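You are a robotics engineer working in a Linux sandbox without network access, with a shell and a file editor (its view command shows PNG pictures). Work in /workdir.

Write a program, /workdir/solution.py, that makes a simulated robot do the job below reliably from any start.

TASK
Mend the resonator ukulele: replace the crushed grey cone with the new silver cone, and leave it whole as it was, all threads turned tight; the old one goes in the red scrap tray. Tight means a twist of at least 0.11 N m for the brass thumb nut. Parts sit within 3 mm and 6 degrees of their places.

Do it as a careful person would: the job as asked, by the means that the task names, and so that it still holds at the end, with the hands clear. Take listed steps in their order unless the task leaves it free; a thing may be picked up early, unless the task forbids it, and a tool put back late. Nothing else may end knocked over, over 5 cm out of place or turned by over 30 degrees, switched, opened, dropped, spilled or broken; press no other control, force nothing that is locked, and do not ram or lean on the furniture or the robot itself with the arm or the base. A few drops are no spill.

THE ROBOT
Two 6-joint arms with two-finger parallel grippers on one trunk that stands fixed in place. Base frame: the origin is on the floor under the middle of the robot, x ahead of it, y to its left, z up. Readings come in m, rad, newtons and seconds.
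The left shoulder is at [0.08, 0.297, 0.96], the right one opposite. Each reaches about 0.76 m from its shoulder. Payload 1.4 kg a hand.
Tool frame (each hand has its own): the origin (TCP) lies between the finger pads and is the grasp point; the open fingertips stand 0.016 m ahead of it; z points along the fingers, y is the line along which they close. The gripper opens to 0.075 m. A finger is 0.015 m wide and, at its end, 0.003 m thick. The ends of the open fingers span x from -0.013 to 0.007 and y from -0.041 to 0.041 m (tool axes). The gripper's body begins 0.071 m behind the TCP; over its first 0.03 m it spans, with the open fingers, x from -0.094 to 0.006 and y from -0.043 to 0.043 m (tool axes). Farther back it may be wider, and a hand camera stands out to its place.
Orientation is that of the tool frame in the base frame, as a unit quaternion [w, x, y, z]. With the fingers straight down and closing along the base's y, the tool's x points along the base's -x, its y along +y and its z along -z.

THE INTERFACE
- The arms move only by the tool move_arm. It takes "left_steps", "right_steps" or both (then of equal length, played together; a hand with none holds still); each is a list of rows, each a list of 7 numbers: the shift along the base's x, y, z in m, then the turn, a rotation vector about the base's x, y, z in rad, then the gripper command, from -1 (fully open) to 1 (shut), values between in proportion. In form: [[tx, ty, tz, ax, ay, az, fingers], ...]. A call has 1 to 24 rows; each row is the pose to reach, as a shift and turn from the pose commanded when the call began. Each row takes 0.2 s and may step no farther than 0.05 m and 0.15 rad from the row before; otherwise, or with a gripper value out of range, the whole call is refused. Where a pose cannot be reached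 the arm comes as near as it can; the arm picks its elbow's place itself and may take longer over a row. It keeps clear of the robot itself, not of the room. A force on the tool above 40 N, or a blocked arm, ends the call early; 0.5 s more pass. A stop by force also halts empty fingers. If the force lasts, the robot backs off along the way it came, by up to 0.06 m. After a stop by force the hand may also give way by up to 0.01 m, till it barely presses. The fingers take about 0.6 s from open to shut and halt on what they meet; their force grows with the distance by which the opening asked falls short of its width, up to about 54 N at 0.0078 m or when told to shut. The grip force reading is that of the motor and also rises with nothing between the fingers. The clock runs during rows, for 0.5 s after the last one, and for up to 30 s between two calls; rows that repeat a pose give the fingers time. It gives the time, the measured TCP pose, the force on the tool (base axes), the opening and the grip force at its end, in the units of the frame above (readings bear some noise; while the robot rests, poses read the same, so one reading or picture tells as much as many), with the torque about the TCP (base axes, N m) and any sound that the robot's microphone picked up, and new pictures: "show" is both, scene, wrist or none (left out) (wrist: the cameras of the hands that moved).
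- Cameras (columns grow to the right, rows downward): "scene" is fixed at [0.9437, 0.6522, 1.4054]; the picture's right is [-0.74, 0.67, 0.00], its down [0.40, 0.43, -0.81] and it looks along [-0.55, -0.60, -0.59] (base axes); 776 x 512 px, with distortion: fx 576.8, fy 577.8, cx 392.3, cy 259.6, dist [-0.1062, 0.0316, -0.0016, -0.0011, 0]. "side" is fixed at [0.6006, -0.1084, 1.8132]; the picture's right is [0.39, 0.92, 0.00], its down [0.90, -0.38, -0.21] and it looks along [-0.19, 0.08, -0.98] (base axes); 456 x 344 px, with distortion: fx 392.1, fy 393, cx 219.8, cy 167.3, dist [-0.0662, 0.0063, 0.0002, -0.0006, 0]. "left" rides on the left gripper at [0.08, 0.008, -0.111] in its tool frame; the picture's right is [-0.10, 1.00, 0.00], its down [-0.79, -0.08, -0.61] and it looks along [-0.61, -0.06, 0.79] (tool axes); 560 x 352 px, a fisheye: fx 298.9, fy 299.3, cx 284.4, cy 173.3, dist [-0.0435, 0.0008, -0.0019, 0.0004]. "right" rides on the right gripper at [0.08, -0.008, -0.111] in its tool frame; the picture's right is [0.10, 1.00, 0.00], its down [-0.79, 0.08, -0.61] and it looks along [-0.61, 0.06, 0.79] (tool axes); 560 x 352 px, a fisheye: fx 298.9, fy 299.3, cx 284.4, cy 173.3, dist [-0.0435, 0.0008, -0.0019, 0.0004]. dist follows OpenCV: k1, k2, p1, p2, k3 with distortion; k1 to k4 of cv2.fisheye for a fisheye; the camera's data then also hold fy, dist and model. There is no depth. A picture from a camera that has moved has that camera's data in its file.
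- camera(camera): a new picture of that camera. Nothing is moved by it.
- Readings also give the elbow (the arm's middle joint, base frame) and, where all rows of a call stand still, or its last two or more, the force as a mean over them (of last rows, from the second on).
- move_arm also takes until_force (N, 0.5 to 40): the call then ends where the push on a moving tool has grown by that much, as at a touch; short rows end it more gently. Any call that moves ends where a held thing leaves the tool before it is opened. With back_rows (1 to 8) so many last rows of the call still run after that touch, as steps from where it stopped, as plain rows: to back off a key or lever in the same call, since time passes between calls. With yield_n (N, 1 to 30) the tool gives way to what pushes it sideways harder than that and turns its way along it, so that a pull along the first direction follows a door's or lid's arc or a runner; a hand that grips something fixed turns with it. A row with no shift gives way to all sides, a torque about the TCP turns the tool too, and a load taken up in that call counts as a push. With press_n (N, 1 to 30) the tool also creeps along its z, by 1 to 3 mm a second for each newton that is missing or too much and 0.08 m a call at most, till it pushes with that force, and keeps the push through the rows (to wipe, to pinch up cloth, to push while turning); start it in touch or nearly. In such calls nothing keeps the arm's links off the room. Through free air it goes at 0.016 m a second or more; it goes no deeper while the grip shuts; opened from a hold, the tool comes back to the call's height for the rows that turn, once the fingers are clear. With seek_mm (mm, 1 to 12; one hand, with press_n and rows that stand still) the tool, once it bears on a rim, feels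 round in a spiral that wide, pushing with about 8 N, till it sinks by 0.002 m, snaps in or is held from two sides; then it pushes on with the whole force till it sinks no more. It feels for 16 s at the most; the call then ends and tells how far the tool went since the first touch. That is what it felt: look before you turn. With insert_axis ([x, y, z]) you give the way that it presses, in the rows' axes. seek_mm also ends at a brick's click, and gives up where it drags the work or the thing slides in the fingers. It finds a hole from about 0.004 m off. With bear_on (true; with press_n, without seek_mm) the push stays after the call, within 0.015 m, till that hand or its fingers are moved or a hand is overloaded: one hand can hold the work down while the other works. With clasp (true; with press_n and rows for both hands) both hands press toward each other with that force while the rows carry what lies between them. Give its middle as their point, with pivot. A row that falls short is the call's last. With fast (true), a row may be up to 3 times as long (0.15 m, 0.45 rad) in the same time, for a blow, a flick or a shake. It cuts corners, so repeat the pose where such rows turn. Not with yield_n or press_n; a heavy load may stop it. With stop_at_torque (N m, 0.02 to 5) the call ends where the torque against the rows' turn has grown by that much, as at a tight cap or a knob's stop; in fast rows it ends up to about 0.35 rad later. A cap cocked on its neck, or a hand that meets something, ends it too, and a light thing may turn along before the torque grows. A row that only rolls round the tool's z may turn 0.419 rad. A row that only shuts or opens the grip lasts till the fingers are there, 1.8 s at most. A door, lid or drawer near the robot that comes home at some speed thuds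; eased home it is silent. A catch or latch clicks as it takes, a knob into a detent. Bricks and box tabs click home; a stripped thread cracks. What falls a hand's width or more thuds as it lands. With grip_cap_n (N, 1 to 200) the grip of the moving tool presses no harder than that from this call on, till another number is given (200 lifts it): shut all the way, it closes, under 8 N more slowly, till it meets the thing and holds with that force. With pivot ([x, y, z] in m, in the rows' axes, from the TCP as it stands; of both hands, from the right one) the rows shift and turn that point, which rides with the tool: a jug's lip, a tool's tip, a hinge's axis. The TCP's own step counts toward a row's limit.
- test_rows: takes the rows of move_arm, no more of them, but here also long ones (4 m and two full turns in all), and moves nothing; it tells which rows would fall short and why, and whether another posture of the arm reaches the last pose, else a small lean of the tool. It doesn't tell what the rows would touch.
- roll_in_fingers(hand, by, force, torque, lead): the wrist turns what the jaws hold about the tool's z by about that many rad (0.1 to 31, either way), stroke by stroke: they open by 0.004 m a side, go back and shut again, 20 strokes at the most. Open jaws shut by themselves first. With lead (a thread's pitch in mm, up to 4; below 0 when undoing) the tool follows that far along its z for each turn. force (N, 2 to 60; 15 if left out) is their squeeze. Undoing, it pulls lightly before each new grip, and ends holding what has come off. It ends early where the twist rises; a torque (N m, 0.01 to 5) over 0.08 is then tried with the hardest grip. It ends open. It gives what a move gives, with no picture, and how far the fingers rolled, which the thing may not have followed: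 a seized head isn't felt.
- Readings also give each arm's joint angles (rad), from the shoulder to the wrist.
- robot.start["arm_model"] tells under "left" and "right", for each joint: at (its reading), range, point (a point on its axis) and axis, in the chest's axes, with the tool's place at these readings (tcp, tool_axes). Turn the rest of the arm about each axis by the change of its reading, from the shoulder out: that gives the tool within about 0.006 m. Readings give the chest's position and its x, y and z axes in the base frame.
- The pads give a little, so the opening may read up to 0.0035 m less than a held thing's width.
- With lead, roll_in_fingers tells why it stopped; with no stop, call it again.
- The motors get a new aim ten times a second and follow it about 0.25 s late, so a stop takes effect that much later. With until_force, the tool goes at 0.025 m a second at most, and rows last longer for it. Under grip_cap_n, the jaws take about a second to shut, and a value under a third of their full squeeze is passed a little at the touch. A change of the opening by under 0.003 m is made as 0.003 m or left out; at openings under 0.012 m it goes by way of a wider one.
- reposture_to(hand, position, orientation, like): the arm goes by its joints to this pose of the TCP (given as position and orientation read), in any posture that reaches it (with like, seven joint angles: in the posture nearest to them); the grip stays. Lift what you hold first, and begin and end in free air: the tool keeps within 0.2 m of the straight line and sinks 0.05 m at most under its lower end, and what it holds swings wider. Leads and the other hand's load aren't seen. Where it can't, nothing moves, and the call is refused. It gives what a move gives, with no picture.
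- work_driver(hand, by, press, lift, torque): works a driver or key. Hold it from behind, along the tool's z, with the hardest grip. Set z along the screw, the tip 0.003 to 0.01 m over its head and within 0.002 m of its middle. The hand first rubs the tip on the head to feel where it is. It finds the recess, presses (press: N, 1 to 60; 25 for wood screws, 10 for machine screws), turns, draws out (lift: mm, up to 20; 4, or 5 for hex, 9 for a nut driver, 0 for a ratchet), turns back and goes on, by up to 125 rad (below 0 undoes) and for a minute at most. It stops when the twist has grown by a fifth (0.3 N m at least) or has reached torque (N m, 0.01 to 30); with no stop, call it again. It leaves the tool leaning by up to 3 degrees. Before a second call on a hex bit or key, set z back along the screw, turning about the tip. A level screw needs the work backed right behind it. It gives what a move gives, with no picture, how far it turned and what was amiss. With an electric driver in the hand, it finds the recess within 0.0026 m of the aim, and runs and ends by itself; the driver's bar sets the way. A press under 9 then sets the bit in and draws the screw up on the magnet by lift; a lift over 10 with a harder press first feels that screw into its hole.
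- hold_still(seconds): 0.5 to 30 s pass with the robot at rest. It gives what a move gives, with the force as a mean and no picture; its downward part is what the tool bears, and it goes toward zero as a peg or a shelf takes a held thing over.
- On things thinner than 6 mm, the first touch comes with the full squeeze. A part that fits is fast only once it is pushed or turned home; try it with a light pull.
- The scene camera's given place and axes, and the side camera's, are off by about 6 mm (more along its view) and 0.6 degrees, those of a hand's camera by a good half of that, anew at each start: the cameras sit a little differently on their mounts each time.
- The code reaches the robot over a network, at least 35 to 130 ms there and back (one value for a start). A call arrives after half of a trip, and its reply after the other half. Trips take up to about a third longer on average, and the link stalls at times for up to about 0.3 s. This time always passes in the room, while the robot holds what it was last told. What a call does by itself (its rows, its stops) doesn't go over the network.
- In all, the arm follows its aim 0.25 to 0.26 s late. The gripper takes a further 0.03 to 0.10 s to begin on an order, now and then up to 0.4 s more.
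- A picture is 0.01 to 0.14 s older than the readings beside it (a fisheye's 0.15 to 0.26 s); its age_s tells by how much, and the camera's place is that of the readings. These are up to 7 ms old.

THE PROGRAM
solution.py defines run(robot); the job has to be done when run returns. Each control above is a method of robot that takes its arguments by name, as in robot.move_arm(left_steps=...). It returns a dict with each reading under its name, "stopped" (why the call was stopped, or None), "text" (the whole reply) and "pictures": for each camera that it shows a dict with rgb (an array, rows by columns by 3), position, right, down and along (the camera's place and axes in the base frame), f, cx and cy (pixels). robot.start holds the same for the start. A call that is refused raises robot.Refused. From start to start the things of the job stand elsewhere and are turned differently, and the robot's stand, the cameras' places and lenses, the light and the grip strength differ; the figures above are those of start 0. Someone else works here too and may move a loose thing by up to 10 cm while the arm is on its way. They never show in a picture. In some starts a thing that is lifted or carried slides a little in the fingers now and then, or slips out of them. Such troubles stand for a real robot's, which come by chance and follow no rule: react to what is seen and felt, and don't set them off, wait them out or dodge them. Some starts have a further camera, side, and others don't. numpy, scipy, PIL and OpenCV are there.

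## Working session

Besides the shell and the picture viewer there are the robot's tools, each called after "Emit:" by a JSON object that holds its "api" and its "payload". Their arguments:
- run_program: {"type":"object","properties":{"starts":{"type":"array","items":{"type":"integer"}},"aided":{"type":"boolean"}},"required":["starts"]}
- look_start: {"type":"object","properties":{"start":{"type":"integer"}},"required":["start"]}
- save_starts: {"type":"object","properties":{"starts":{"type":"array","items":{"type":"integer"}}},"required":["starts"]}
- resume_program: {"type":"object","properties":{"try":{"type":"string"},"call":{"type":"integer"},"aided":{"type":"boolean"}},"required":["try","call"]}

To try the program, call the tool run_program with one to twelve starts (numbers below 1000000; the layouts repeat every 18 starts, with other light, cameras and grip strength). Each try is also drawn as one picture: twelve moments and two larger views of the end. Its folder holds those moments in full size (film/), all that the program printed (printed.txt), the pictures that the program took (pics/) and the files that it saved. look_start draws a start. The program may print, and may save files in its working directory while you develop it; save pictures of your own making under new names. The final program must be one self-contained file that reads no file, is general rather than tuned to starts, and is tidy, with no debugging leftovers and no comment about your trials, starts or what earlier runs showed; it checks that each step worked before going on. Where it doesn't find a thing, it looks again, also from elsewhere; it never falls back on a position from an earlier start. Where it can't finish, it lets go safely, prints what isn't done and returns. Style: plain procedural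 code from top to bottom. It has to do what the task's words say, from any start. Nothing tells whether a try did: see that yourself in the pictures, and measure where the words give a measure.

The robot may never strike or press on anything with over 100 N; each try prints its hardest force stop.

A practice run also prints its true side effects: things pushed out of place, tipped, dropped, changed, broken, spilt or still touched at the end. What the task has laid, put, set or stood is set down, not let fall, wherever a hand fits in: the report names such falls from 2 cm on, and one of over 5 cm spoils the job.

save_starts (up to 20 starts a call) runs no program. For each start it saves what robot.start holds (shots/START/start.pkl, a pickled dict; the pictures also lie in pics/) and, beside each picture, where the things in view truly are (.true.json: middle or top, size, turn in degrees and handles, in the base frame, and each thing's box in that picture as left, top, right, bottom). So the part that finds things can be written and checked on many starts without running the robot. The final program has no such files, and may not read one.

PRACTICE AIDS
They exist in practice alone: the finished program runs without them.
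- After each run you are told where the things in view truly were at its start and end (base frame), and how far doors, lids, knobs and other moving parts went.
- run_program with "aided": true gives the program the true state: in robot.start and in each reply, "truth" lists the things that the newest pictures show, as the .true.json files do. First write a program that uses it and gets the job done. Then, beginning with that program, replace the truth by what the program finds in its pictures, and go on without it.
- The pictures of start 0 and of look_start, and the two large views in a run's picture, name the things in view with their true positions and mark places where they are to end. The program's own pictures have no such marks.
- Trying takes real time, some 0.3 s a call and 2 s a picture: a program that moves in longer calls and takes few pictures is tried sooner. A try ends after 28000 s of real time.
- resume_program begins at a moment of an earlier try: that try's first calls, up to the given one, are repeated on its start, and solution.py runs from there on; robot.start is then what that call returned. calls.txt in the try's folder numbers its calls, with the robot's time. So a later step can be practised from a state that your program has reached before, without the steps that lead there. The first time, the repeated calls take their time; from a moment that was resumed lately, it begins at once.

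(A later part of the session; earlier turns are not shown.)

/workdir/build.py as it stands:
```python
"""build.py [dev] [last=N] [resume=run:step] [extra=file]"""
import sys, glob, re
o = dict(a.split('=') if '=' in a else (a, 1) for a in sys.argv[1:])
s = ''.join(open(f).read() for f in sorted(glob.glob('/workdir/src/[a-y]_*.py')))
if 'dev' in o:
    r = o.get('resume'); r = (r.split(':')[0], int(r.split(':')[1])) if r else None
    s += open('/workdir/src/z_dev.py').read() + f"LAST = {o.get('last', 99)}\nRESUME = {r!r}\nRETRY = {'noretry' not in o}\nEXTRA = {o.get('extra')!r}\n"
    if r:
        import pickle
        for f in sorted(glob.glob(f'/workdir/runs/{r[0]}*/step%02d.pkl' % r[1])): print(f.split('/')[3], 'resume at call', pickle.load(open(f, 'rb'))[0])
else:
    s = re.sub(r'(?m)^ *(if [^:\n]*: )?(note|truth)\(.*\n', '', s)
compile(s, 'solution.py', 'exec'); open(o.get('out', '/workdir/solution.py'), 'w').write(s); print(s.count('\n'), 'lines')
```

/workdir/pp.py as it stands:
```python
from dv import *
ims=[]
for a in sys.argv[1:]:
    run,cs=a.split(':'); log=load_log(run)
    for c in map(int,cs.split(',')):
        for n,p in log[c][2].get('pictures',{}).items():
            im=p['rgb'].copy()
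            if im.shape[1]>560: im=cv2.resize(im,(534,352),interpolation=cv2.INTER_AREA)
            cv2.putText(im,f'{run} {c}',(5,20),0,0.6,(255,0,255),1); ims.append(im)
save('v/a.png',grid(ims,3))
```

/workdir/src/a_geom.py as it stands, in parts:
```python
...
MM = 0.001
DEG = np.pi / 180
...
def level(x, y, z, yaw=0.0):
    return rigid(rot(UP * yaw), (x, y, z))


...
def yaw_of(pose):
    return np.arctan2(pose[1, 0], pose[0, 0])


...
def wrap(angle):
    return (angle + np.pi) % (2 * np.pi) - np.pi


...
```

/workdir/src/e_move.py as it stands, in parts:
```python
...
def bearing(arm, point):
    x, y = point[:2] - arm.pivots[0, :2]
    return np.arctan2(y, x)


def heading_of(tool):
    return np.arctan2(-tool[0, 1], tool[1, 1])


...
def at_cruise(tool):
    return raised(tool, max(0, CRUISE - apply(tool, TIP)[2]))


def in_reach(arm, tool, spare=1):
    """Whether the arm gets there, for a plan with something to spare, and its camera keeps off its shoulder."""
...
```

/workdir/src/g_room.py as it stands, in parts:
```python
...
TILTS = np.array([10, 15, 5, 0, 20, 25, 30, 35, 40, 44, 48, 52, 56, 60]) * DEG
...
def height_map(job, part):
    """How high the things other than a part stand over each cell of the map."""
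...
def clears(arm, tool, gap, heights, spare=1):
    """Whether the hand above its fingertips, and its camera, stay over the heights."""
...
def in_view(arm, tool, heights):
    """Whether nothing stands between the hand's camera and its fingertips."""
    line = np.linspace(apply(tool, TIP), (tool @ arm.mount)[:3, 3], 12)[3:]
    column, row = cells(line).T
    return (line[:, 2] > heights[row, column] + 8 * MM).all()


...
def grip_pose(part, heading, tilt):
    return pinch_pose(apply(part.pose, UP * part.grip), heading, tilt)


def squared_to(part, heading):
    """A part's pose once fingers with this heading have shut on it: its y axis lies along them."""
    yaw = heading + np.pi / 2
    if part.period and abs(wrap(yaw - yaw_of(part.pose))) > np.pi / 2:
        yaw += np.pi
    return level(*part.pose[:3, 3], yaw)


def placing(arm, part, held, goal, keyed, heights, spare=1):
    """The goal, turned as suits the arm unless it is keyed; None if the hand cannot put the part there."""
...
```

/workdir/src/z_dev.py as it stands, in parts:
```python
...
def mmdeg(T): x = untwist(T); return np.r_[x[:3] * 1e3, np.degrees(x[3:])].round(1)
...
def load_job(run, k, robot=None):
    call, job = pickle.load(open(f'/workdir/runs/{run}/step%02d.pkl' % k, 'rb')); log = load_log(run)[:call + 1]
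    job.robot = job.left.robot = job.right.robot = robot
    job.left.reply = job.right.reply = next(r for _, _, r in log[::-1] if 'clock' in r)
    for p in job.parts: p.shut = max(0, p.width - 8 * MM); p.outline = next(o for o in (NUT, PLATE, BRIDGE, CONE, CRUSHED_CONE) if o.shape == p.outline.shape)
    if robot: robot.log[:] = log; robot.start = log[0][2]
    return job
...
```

View /workdir/v/a.png

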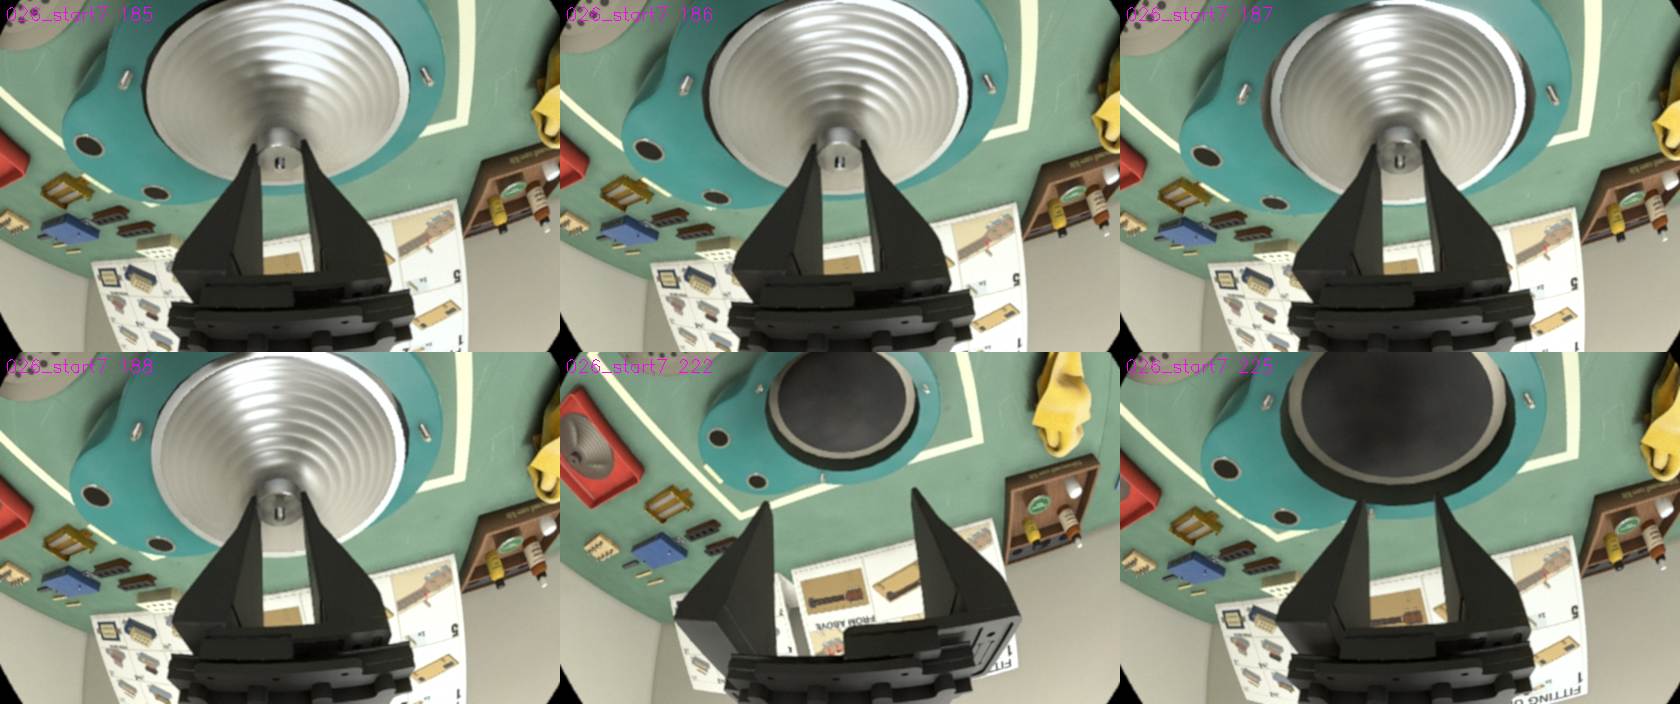

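```bash
cd /workdir && W=150 ./nt 026_start1 7 7 | head -12;  W=150 ./nt 026_start4 7 7 | head -8; python3 pp.py 026_start1:161,162,166,167 026_start4:153,154,158,159 026_start12:163; ls runs/026_start1 runs/026_start1/film | head -50
```

```text
STEP 7 seat the new cone call 160 t 447.5 real 981
  #160 t448 grip left new cone swing -75 tilt 10 [475.2 237.  773.3  -0.1  -0.2 -64.1]
  #161 t452 sight new cone 0.72 108 [ 0.1  1.9 -0.7  0.2  0.6  0. ]
  #161 t452 grip left new cone swing -75 tilt 10 [475.2 237.  773.3  -0.1  -0.2 -64.1]
  #162 t454 sight new cone 0.79 107 [-0.3 -1.5  0.8  0.4  0.2 -0. ]
  #165 t457 shut new cone 0.0226 53.2 [-0.1 -0.  -0.   0.4  0.4 -0.1]
  #166 t459 held new cone 0.79 95 [ 0.4 -0.2  0.8  0.8 -0.  -0. ]
  #168 t463 held new cone 0.7 83 [ 0.   0.1  0.1 -0.1  0.1 -0. ]
  #168 t463 sight body 1.0 50 [-0.   0.4 -0.2 -0.2 -0.  -0.3]
  #170 t466 held new cone 0.67 79 [-0.   0.   0.1 -0.1  0.  -0. ]
  #170 t466 sight body 1.0 64 [ 0.2 -0.5 -0.1 -0.1 -0.2  0.3]
  #171 t467 sight body 0.99 67 [-0.8  0.1 -0.1 -0.2 -0.2 -0. ]
STEP 7 seat the new cone call 152 t 426.5 real 963
  #152 t426 grip left new cone swing 0 tilt 10 [452.3 151.3 775.2  -0.    0.1 -98.4]
  #153 t429 sight new cone 0.7 99 [-0.5  0.3 -0.8  0.5 -0.4 -0. ]
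  #153 t429 grip left new cone swing 0 tilt 10 [452.3 151.3 775.2  -0.    0.1 -98.4]
  #154 t431 sight new cone 0.63 81 [-0.2  0.   0.3  0.3 -0.4 -0. ]
  #157 t435 shut new cone 0.0221 50.0 [ 0.2 -0.   0.8  0.2  0.2  0.1]
  #158 t436 held new cone 0.66 75 [ 0.7 -0.3  0.5 -0.3 -0.4  0. ]
  #159 t439 held new cone 0.49 55 [-0.1  0.1  0.   0.1 -0.   0. ]
runs/026_start1:
calls.txt
film
film.png
log.pkl
notes.txt
pics
printed.txt
solution.py
step00.pkl
step01.pkl
step02.pkl
step03.pkl
step04.pkl
step05.pkl
step06.pkl
step07.pkl
step08.pkl
step09.pkl
step10.pkl
step11.pkl
step12.pkl
step13.pkl
step14.pkl

runs/026_start1/film:
00_0s.png
01_22s.png
02_71s.png
03_102s.png
04_154s.png
05_198s.png
06_282s.png
07_356s.png
08_493s.png
09_614s.png
10_800s.png
11_847s.png
```

View /workdir/v/a.png

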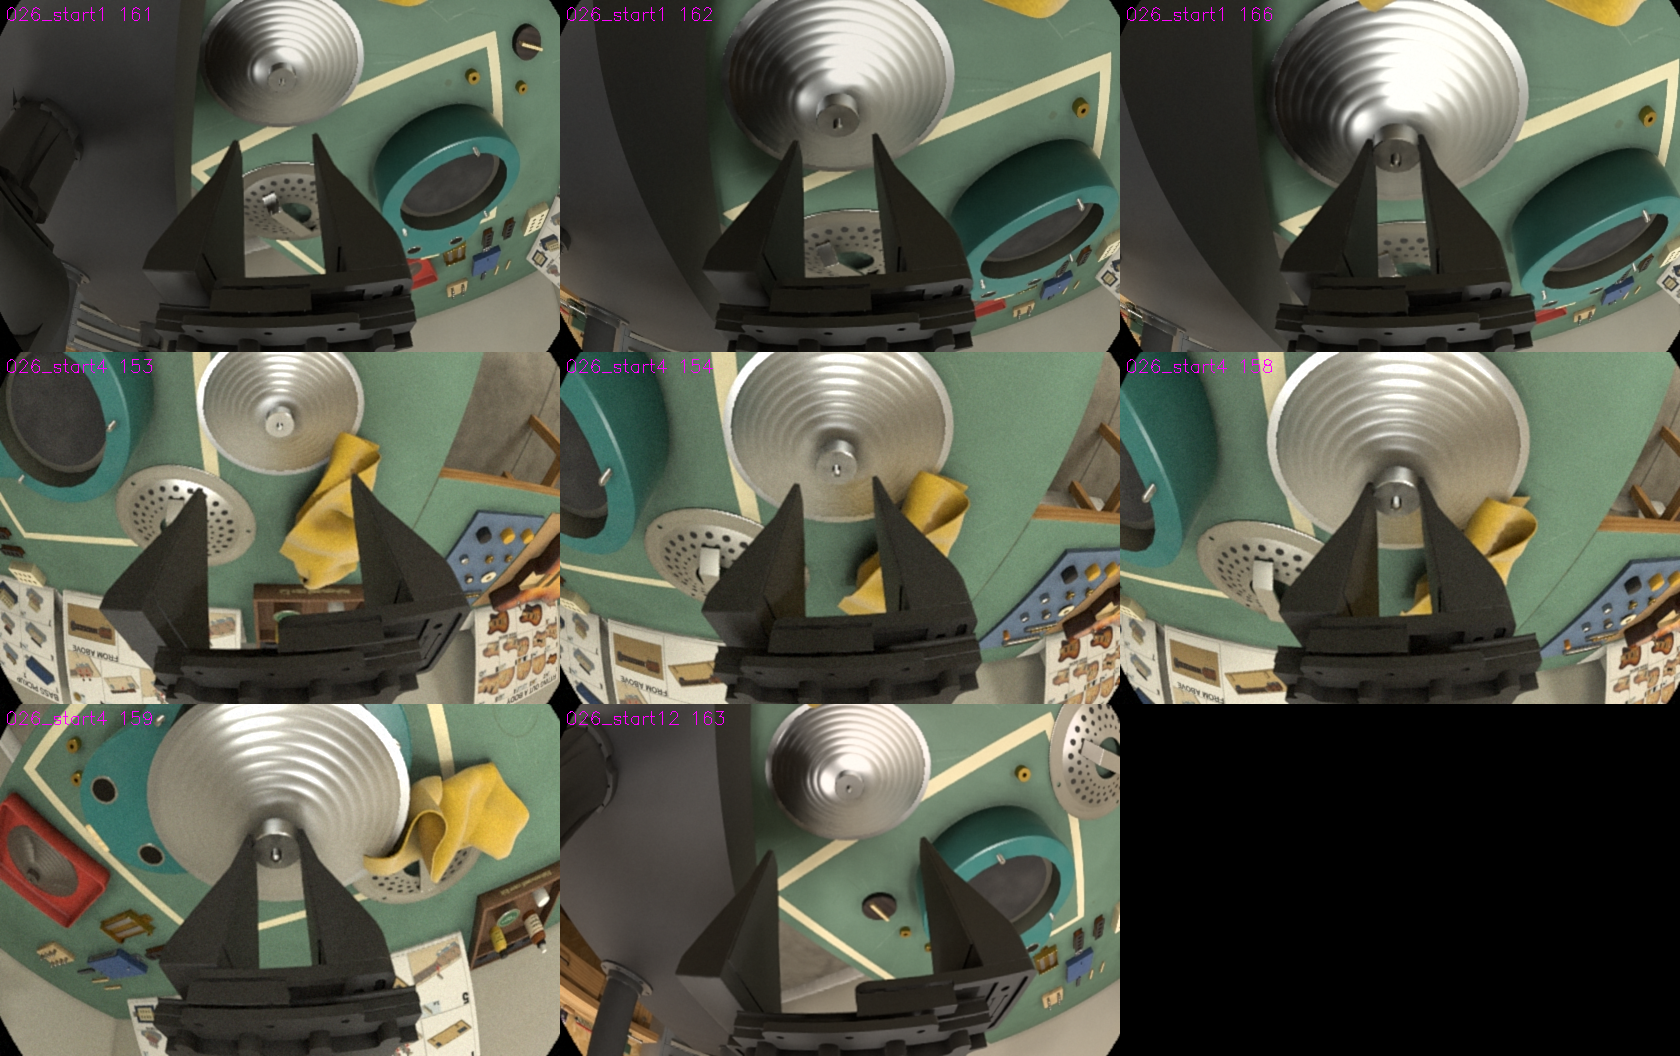

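```bash
cd /workdir && cat dv.py ed.py replay.py; ls *.py; python3 build.py dev >/dev/null; cat > t50.py <<'E'
from dv import *
job=load_job('026_start10',8); arm=job.left; part=job.bridge
print(mmdeg(part.pose), mmdeg(job.body.pose))
H=height_map(job,part); ahead=bearing(arm,part.pose[:3,3])
for sw in wrap(yaw_of(part.pose)-ahead+np.array([-np.pi,np.pi])/2):
  for tilt in TILTS:
    t=grip_pose(part,ahead+sw,tilt); held=inv(t)@squared_to(part,ahead+sw)
    g=job.body.pose@part.seat
    print(round(sw/DEG),round(tilt/DEG),in_view(arm,t,H),clears(arm,t,16*MM,H),in_reach(arm,t),in_reach(arm,at_cruise(t)),'goal',[placing(arm,part,held,g@level(0,0,0,a),True,H) is not None for a in (0,np.pi)], [round(wrap(heading_of(g@level(0,0,0,a)@inv(held))-bearing(arm,g[:3,3]))/DEG) for a in (0,np.pi)])
E
python3 t50.py
```

```text
import glob as _g
for _f in sorted(_g.glob('/workdir/src/[a-z]_*.py')): exec(compile(open(_f).read(),_f,'exec'))
import json
np.set_printoptions(precision=3)
def save(name,rgb): cv2.imwrite(name,np.ascontiguousarray(np.uint8(np.clip(rgb,0,255))[...,::-1]))
def fake(start): return SimpleNamespace(start=start)
def show(view,shape=None,pose=None,sc=2,im=None,col=(255,0,255),rad=0.8):
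    if im is None: im=cv2.resize(view.lens['rgb'],None,fx=sc,fy=sc,interpolation=cv2.INTER_CUBIC)
    if shape is not None:
        for u in project(view,apply(pose,shape[:,:3])): cv2.circle(im,tuple(int(v) for v in np.round(((u+0.5)*sc-0.5)*16)),int(rad*16),col,-1,cv2.LINE_AA,4)
    return im
def grid(ims,cols):
    H=max(m.shape[0] for m in ims); W=max(m.shape[1] for m in ims); o=np.zeros(((len(ims)+cols-1)//cols*H,cols*W,3),np.uint8)
    for k,m in enumerate(ims): o[k//cols*H:k//cols*H+m.shape[0],k%cols*W:k%cols*W+m.shape[1]]=m
    return o
def truth_of(i):
    T={}
    for f in sorted(_g.glob(f'/workdir/shots/{i}/pics/*.true.json')):
        for t in json.load(open(f))['things']: T[t['name']]=t
    return T
def view_at(job,log,c,side='left',**k):
    arm=getattr(job,side); take_reading(arm,log[c][2]); return hand_view(arm,**k)
def sub(f,a,b,n=1):
    f='/workdir/src/'+f; s=open(f).read(); assert s.count(a)>=1,(f,a); assert n==0 or s.count(a)==1,('many',f,a); open(f,'w').write(s.replace(a,b))

def between(f,a,b,new):
    f='/workdir/src/'+f; s=open(f).read(); i=s.index(a); j=s.index(b,i) if b else len(s); open(f,'w').write(s[:i]+new+s[j:])
"""replay(run, step): runs the step against the logged replies; hook(call, job) is called before each call is served"""
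from dv import *
import dv
class Replay:
    class Refused(Exception): pass
    def __init__(s, log, at, upto, hook): s.full=log; s.log=log[:at+1]; s.start=log[0][2]; s.upto=upto; s.hook=hook; s.clock=0
    def __getattr__(s, n):
        def g(**kw):
            c=len(s.log)
            if s.hook: s.hook(c-1)
            if c>s.upto or c>=len(s.full): raise StopIteration
            s.log.append(s.full[c]); s.clock=s.full[c][2].get('clock',0); return s.full[c][2]
        return g
def replay(run, step, upto=10**6, hook=None, quiet=False):
    log=load_log(run); call=pickle.load(open(f'/workdir/runs/{run}/step%02d.pkl' % step,'rb'))[0]
    job=load_job(run,step); R=Replay(log,call,upto,(lambda c:hook(c,job,log)) if hook else None); job.robot=job.left.robot=job.right.robot=R; dv.REC=R
    import io,contextlib
    try:
        with contextlib.redirect_stdout(io.StringIO()) if quiet else contextlib.nullcontext():
            for st in list_steps(job)[step:]: st[1](job,*st[2:])
    except StopIteration: pass
    except Trouble as e:
        import traceback; traceback.print_exc(limit=-5)
    return job,log
build.py
core.py
crop.py
dev.py
dv.py
ed.py
lib0.py
meas.py
mont.py
nutdata.py
pics.py
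pp.py
replay.py
solution.py
summ.py
t1.py
t10.py
t11.py
t12.py
t13.py
t14.py
t15.py
t16.py
t17.py
t2.py
t20.py
t21.py
t22.py
t23.py
t24.py
t25.py
t26.py
t3.py
t30.py
t31.py
t32.py
t33.py
t34.py
t35.py
t36.py
t37.py
t38.py
t4.py
t40.py
t41.py
t42.py
t43.py
t44.py
t45.py
t46.py
t5.py
t6.py
t7.py
t8.py
t9.py
x1.py
[ 498.8   90.5  742.     0.2   -0.1 -115.4] [349.9 139.4 798.1  -0.3  -0.2 -74.2]
-180 10 True True False False goal [False, True] [-135, 45]
-180 15 True True False False goal [False, True] [-135, 45]
-180 5 True True False False goal [False, True] [-135, 45]
-180 0 True True False False goal [False, True] [-135, 45]
-180 20 True True False False goal [False, True] [-135, 45]
-180 25 True True False False goal [False, True] [-135, 45]
-180 30 True True False False goal [False, True] [-135, 45]
-180 35 True True False False goal [False, True] [-135, 45]
-180 40 False True False False goal [False, True] [-135, 45]
-180 44 False False False False goal [False, True] [-135, 45]
-180 48 False False False False goal [False, True] [-135, 45]
-180 52 False False False False goal [False, True] [-135, 45]
-180 56 False False False False goal [False, True] [-135, 45]
-180 60 False False False False goal [False, True] [-135, 45]
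0 10 False True True True goal [True, False] [45, -135]
0 15 False True True True goal [True, False] [45, -135]
0 5 True True True False goal [True, False] [45, -135]
0 0 True True False False goal [True, False] [45, -135]
0 20 False True True True goal [True, False] [45, -135]
0 25 False True True True goal [True, False] [45, -135]
0 30 False False True True goal [True, False] [45, -135]
0 35 False False True True goal [True, False] [45, -135]
0 40 False False True True goal [True, False] [45, -135]
0 44 False False True True goal [True, False] [45, -135]
0 48 False False True True goal [True, False] [45, -135]
0 52 False False True True goal [True, False] [45, -135]
0 56 False False True True goal [True, False] [45, -135]
0 60 False False True True goal [True, False] [45, -135]
```

```bash
cd /workdir && cat x1.py; W=120 ./nt 026_start12 11 11 | grep "OFF\|TROUBLE" | head -64 | awk '{$2="";print}' | paste - - | column -t -s$'\t'
```

```text
arm, nut = job.left, job.nuts[1]
swing = choose_swing(job, arm, nut)
def tn():
    t = min((t for t in arm.reply['truth'] if 'nut' in t['name']), key=lambda t: norm(np.array(t['centre']) - (job.body.pose @ nut.seat)[:3, 3])); b = [t for t in arm.reply['truth'] if 'body' in t['name']][0]; return t['centre'], t['tilt'], b['centre'][:2], b['yaw']
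fetch(job, arm, nut, lambda: [job.body.pose @ nut.seat], tilts=[swing.tilt, *TILTS])
seat = bring_over(job, arm, job.body, nut.seat)
import io, contextlib
def offs():
    held = arm.held.copy()
    with contextlib.redirect_stdout(io.StringIO()): o = off_seat(job, arm, seat)
    arm.held = held; return o
def approach():
    for rise in (7, 4, 2.5):
        nudge(arm, job.body.pose @ seat @ level(0, 0, (3 + rise) * MM) @ inv(arm.held), look=True); off = offs()
    return off
def lift():
    move(arm, raised(true_pose(arm), 14 * MM), 3 * MM, look=True); offs(); note('DONE lifted', (arm.read - arm.aim)[:3, 3] * 1e3, *tn())
for k in range(6):
    off = approach(); o = [off[:3, 3] * 1e3]; ok = False
    nudge(arm, job.body.pose @ seat @ level(0, 0, 1 * MM) @ inv(arm.held), look=True); off = offs(); o += [off[:3, 3] * 1e3, arm.reply['left_ft_force'][2]]
    for j in range(6):
        if off[2, 3] < 1.6 * MM: break
        goal = job.body.pose @ seat; F = arm.reply['left_ft_force'][2]
        tool = goal @ level(*-0.7 * off[:2, 3], np.clip((F - 2.5) * 0.4 * MM - (off[2, 3] - 3 * MM), -2 * MM, 2 * MM)) @ inv(goal) @ aimed_pose(arm)
        rows = [goal @ level(r * 6 * MM * np.cos(a), r * 4 * MM * np.sin(a), 0) @ inv(goal) @ tool for a, r in zip(np.arange(20) * 1.05, np.interp(range(20), [0, 2, 6, 19], [0.4, 1, 1, 0.15]))]
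        follow(arm, rows + [tool], look=True); off = offs(); o += [off[:3, 3] * 1e3, arm.reply['left_ft_force'][2]]
    note('DONE stir', *o, *tn()); lift()
for k in range(6):
    off = approach(); o = [off[:3, 3] * 1e3]
    try: play(arm, [arm.aim] * 2, [arm.opening] * 2, press_n=3, seek_mm=3, insert_axis=[0, 0, -1], show='wrist')
    except Trouble as e: note(e)
    o += [offs()[:3, 3] * 1e3, arm.reply['left_ft_force']]
    try: play(arm, [raised(arm.aim, -8 * MM)], [arm.opening], until_force=1)
    except Trouble as e: note(e)
    note('DONE seek', *o, arm.reply['left_ft_force'], *tn()); lift()bash: column: command not found
```

```bash
cd /workdir && W=120 ./nt 026_start12 11 11 | grep "OFF\|TROUBLE" | head -72 | awk '{$2="";$3="";print}' | cut -c1-58| paste - - ; grep -h DONE runs/025_start13/notes.txt | cut -c1-230 | grep -v lifted
```

```text
#270   [2.4, -0.6, 0.0] [ 0. 1.7 5.4 0.4 -0.1 0.2]	#271   [-0.8, -0.7, -0.6] [ 0.4 -2. 10.3 -0.3 -0. -0.1]
#272   [-0.7, 0.7, 0.1] [ 0.5 0.6 4.8 0.3 -0. -0.1]	#273   [2.2, -0.5, 5.4] [ 0.5 0.5 4.5 0.3 0. -0.1]
#274   [0.3, -0.5, 3.2] [ 1. -0.1 4.5 0.1 0.2 -0. ]	#275   [-0.4, 0.0, 6.0] [ 0.9 -0.2 4.6 0.3 -0. -0.1]
#276   [-0.8, 0.2, 5.9] [ 0.6 -0.3 4.6 0.4 -0.1 -0.1]	#277   [-3.2, 0.8, 4.2] [ 0.4 -0.5 4.5 0.5 -0.2 -0.1]
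#278   [-1.6, 0.2, 6.4] [ 0.3 -0.5 4.7 0.3 -0.2 -0.1]	#280   [0.0, -0.6, -0.9] [-0.5 2.8 7.5 1. 0.1 0.5]
#281   [1.0, -0.6, -0.2] [-0.4 -0.2 6.7 0.1 0.1 0.2]	#282   [2.0, -0.7, -0.5] [-0.3 -0.5 5.6 -0.1 -0. -0.1]
#283   [2.7, -0.6, 4.7] [-0.2 -0.4 4.7 -0.3 -0.1 -0. ]	#284   [-3.4, 0.5, 0.9] [ 1.2 -2.9 5. -0.9 0.1 -0.3]
#285   [1.0, -0.3, 7.8] [ 0.9 -2.8 4.8 -1.2 -0.3 -0.4]	#286   [1.3, 0.2, 7.3] [ 0.8 -2.2 4.8 -1.4 -0.2 -0.3]
#287   [-1.9, 1.1, 1.5] [ 0.6 -1.3 4.9 -1.6 -0.4 -0.3]	#288   [-2.2, 0.7, 5.6] [ 0.5 -1. 4.6 -1.6 -0.5 -0.3]
#290   [-3.0, 1.1, -1.6] [-0.7 -1. 12.3 -0.4 -0.2 0.2]	#291   [0.4, -0.6, 0.6] [-0.6 1. 6.8 0.3 -0.2 0.2]
#292   [1.1, -0.2, 3.4] [-0.4 0.3 4.6 -0. -0.1 -0. ]	#293   [1.4, -1.2, 8.2] [-0.3 0.3 4.5 -0.3 0. -0. ]
#294   [-2.6, 0.7, 2.4] [-0.1 0.1 4.7 -0.6 0.6 0.1]	#295   [-2.8, 1.7, 5.1] [ 0.1 -0.1 4.6 -0.5 0.5 0.1]
#296   [1.4, -0.3, 7.3] [ 0.3 -0.4 4.4 -0.9 0.4 0.1]	#297   [0.2, -0.2, 8.3] [ 0.5 -0.4 4.4 -0.8 0.3 0.1]
#298   [-1.1, 0.7, 4.9] [ 0.7 -0.4 4.5 -0.8 0.1 0.1]	#299   the thumb nut does not go into its seat
#330   [-0.1, 0.9, 0.0] [ 0.6 0.5 8.5 0.8 -0.2 0.2]	#331   [1.6, -1.1, -0.9] [ 0.4 -0. 7.2 0.3 -0.2 0. ]
#332   [1.3, -0.6, -0.4] [ 0.3 0.7 5.1 -0. -0.2 -0.1]	#333   [-1.0, 0.7, 0.4] [ 0.2 -0.9 5.1 -0.2 -0.1 -0.1]
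#334   [-2.4, 1.1, 3.2] [ 0.6 -0.9 4.4 -0.4 0.2 -0. ]	#335   [-0.8, 1.6, 4.8] [ 0.5 -1.1 4.4 -0.3 -0.1 -0. ]
#336   [0.7, -0.2, 5.6] [ 0.5 -1.1 4.3 -0.4 -0.1 -0.1]	#337   [0.8, -0.3, 7.2] [ 0.4 -1. 4.4 -0.5 -0.1 -0.1]
#338   [0.5, -0.7, 5.6] [ 0.3 -0.9 4.4 -0.6 -0.4 -0.1]	#340   [-1.3, 0.4, -0.8] [-0.3 -0.8 11.5 -0.4 -0.1 0.4]
#341   [-0.2, -0.4, 0.0] [-0.9 0.8 7.8 -0.1 0.1 0.2]	#342   [-0.1, -0.1, 0.2] [ 0.1 0.7 5.9 0.2 0. -0. ]
#343   [-2.5, 0.2, 5.2] [ 0.2 0.4 4.1 0.2 0.1 -0. ]	#344   [1.4, -0.6, 8.0] [ 0.2 0.2 4.2 0.2 0.4 -0.2]
#345   [-2.6, 1.1, 3.6] [ 0.4 0.1 4.4 0.1 0.2 -0.1]	#346   [-2.9, 0.5, 5.0] [ 0.5 -0.2 4.3 -0.1 0.3 -0.2]
#347   [-2.2, 0.4, 6.4] [ 0.6 -0.4 4.3 0. 0.1 -0.2]	#348   [-2.6, 0.2, 5.8] [ 0.6 -0.6 4.4 -0. -0.1 -0.2]
#350   [-1.1, -1.0, -0.7] [ 0.3 0.9 9.5 0. -0.1 0.2]	#351   [0.7, -0.4, 0.7] [ 0.4 0.1 9.7 -0.3 -0.1 0.2]
#352   [-1.8, 0.5, 0.6] [-0.2 -0.5 5.9 -0.2 0.1 0.2]	#353   [-0.8, 0.2, 5.4] [-0.1 -0.2 4.4 0.3 0.1 0.2]
#354   [0.5, 0.2, 6.1] [-0.1 -0.3 4.5 0.2 0.2 -0.2]	#355   [-2.6, 0.9, 3.6] [ 0.1 -0.2 4.6 0.2 0.2 -0.2]
#356   [1.5, 0.6, 9.3] [ 0.2 -0.3 4.7 0.2 0.3 -0.1]	#357   [1.3, -0.6, 7.8] [ 0.4 -0.2 4.7 0.3 0.4 -0.1]
#358   [0.8, 0.3, 6.8] [ 0.5 -0.2 4.7 0.5 0.1 -0.2]	#359   the thumb nut does not go into its seat
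#389   [-2.1, 1.0, -0.3] [0.5 0.8 6.1 0.8 0.1 0.3]	#390   [-0.2, 1.0, -1.3] [ 0.7 0.1 5.7 0.4 -0. 0.1]
#391   [1.1, -0.9, 0.0] [ 0. -0.1 4.8 0.2 -0. -0.1]	#392   [-1.7, 0.6, 0.3] [-0.3 -2.9 5.4 -0.8 -0.1 -0.3]
#393   [-2.3, 1.3, 0.8] [-0.8 -1.6 3.7 -0.7 0.1 -0.4]	#394   [1.1, 0.5, 6.4] [-0.8 -1.5 3.6 -0.8 0.2 -0.4]
#395   [-1.8, 0.9, 3.2] [-0.7 -1.2 3.6 -0.8 0.2 -0.4]	#396   [0.5, -0.1, 3.4] [-0.6 -1. 3.6 -1.1 0.5 -0.4]
#397   [0.6, -0.7, 2.6] [-0.4 -0.8 3.4 -1.2 0.4 -0.5]	#399   [1.3, 0.0, 0.0] [-0.2 0.5 11. -0.2 0.3 0. ]
#400   [-0.5, 1.1, -0.1] [ 1.6 0.8 8.3 -0.1 -0.2 0.3]	#401   [-1.8, 0.5, 0.1] [ 1.4 0.5 5. -0.1 -0.2 0.3]
#402   [-0.5, 1.3, 1.5] [ 0.9 -0.8 3. -0.1 -0.2 0.2]	#403   [-1.7, -0.1, 2.9] [-1.7 -1.5 3. -0.8 -0.1 0. ]
#404   [-2.8, 0.2, 2.4] [-0.9 -2. 3. -0.9 0.1 0. ]	#405   [-1.7, 0.6, 3.6] [-0.7 -1.8 3.1 -1.2 0.2 0. ]
  #254 t607 DONE stir [1.3 0.8 3.4] [ 1.  -0.   2.4] 1.5 [-0.2  0.3 -0.5] -0.5 [0.546, 0.078, 0.81] 0 [0.483, 0.053] -54.0
  #260 t621 DONE stir [ 0.2 -0.2  9.2] [ 0.4 -0.9  3.2] 0.2 [-0.2  0.2 -0.5] -0.9 [0.546, 0.078, 0.81] 0 [0.483, 0.054] -54.0
  #265 t629 DONE stir [-0.3  0.9  4. ] [-0.4  0.3  0.5] 0.6 [0.545, 0.078, 0.811] 0 [0.483, 0.054] -54.0
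  #270 t637 DONE stir [ 0.4 -3.2 10. ] [-0.2  0.3 -0.5] 1.4 [0.546, 0.079, 0.81] 0 [0.483, 0.054] -54.0
  #277 t657 DONE stir [-0.1 -0.3  4.1] [-0.  -0.5  4.1] 0.1 [ 0.5 -3.2  2.6] 1.6 [-0.2  0.1  0.3] -0.3 [0.545, 0.079, 0.811] 0 [0.483, 0.054] -54.0
  #284 t676 DONE stir [-0.2  1.6  3.1] [-0.2 -2.   2.8] -1.1 [-0.5 -3.1  2.6] 5.5 [-0.1  0.6 -0.3] 0.2 [0.545, 0.08, 0.81] 0 [0.483, 0.055] -53.0
  #290 t702 DONE seek [0.4 1.6 2.6] [-0.2  0.  -0.7] [1.9, 0.2, 5.9] [2.2, 0.6, 3.7] [0.545, 0.08, 0.81] 0 [0.483, 0.055] -53.0
  #296 t726 DONE seek [-1.3  1.6  2.5] [-0.1 -0.3 -0.9] [1.4, 0.2, 6.1] [-2.8, 1.5, -0.4] [0.545, 0.081, 0.81] 0 [0.483, 0.055] -53.0
  #302 t752 DONE seek [ 0.2 -0.3  8.1] [-0.2 -1.  -1.4] [-4.8, 2.7, 3.0] [-2.3, 1.0, -1.5] [0.545, 0.082, 0.81] 0 [0.483, 0.056] -53.0
  #308 t778 DONE seek [-0.8  0.9  2.7] [-0.1 -1.5 -1.6] [-3.3, 2.6, 1.3] [-0.9, 0.3, 1.5] [0.545, 0.082, 0.81] 0 [0.483, 0.056] -52.0
  #314 t804 DONE seek [-1.  -2.3  8.6] [-0.2 -1.5 -1.8] [1.7, 0.8, 5.2] [-2.1, 0.4, -1.1] [0.544, 0.083, 0.81] 0 [0.482, 0.057] -52.0
  #320 t830 DONE seek [0.5 0.3 4.5] [-0.3 -2.2 -2.2] [1.5, -0.5, 8.2] [-3.1, 0.8, -0.3] [0.544, 0.084, 0.81] 0 [0.482, 0.057] -52.0
```

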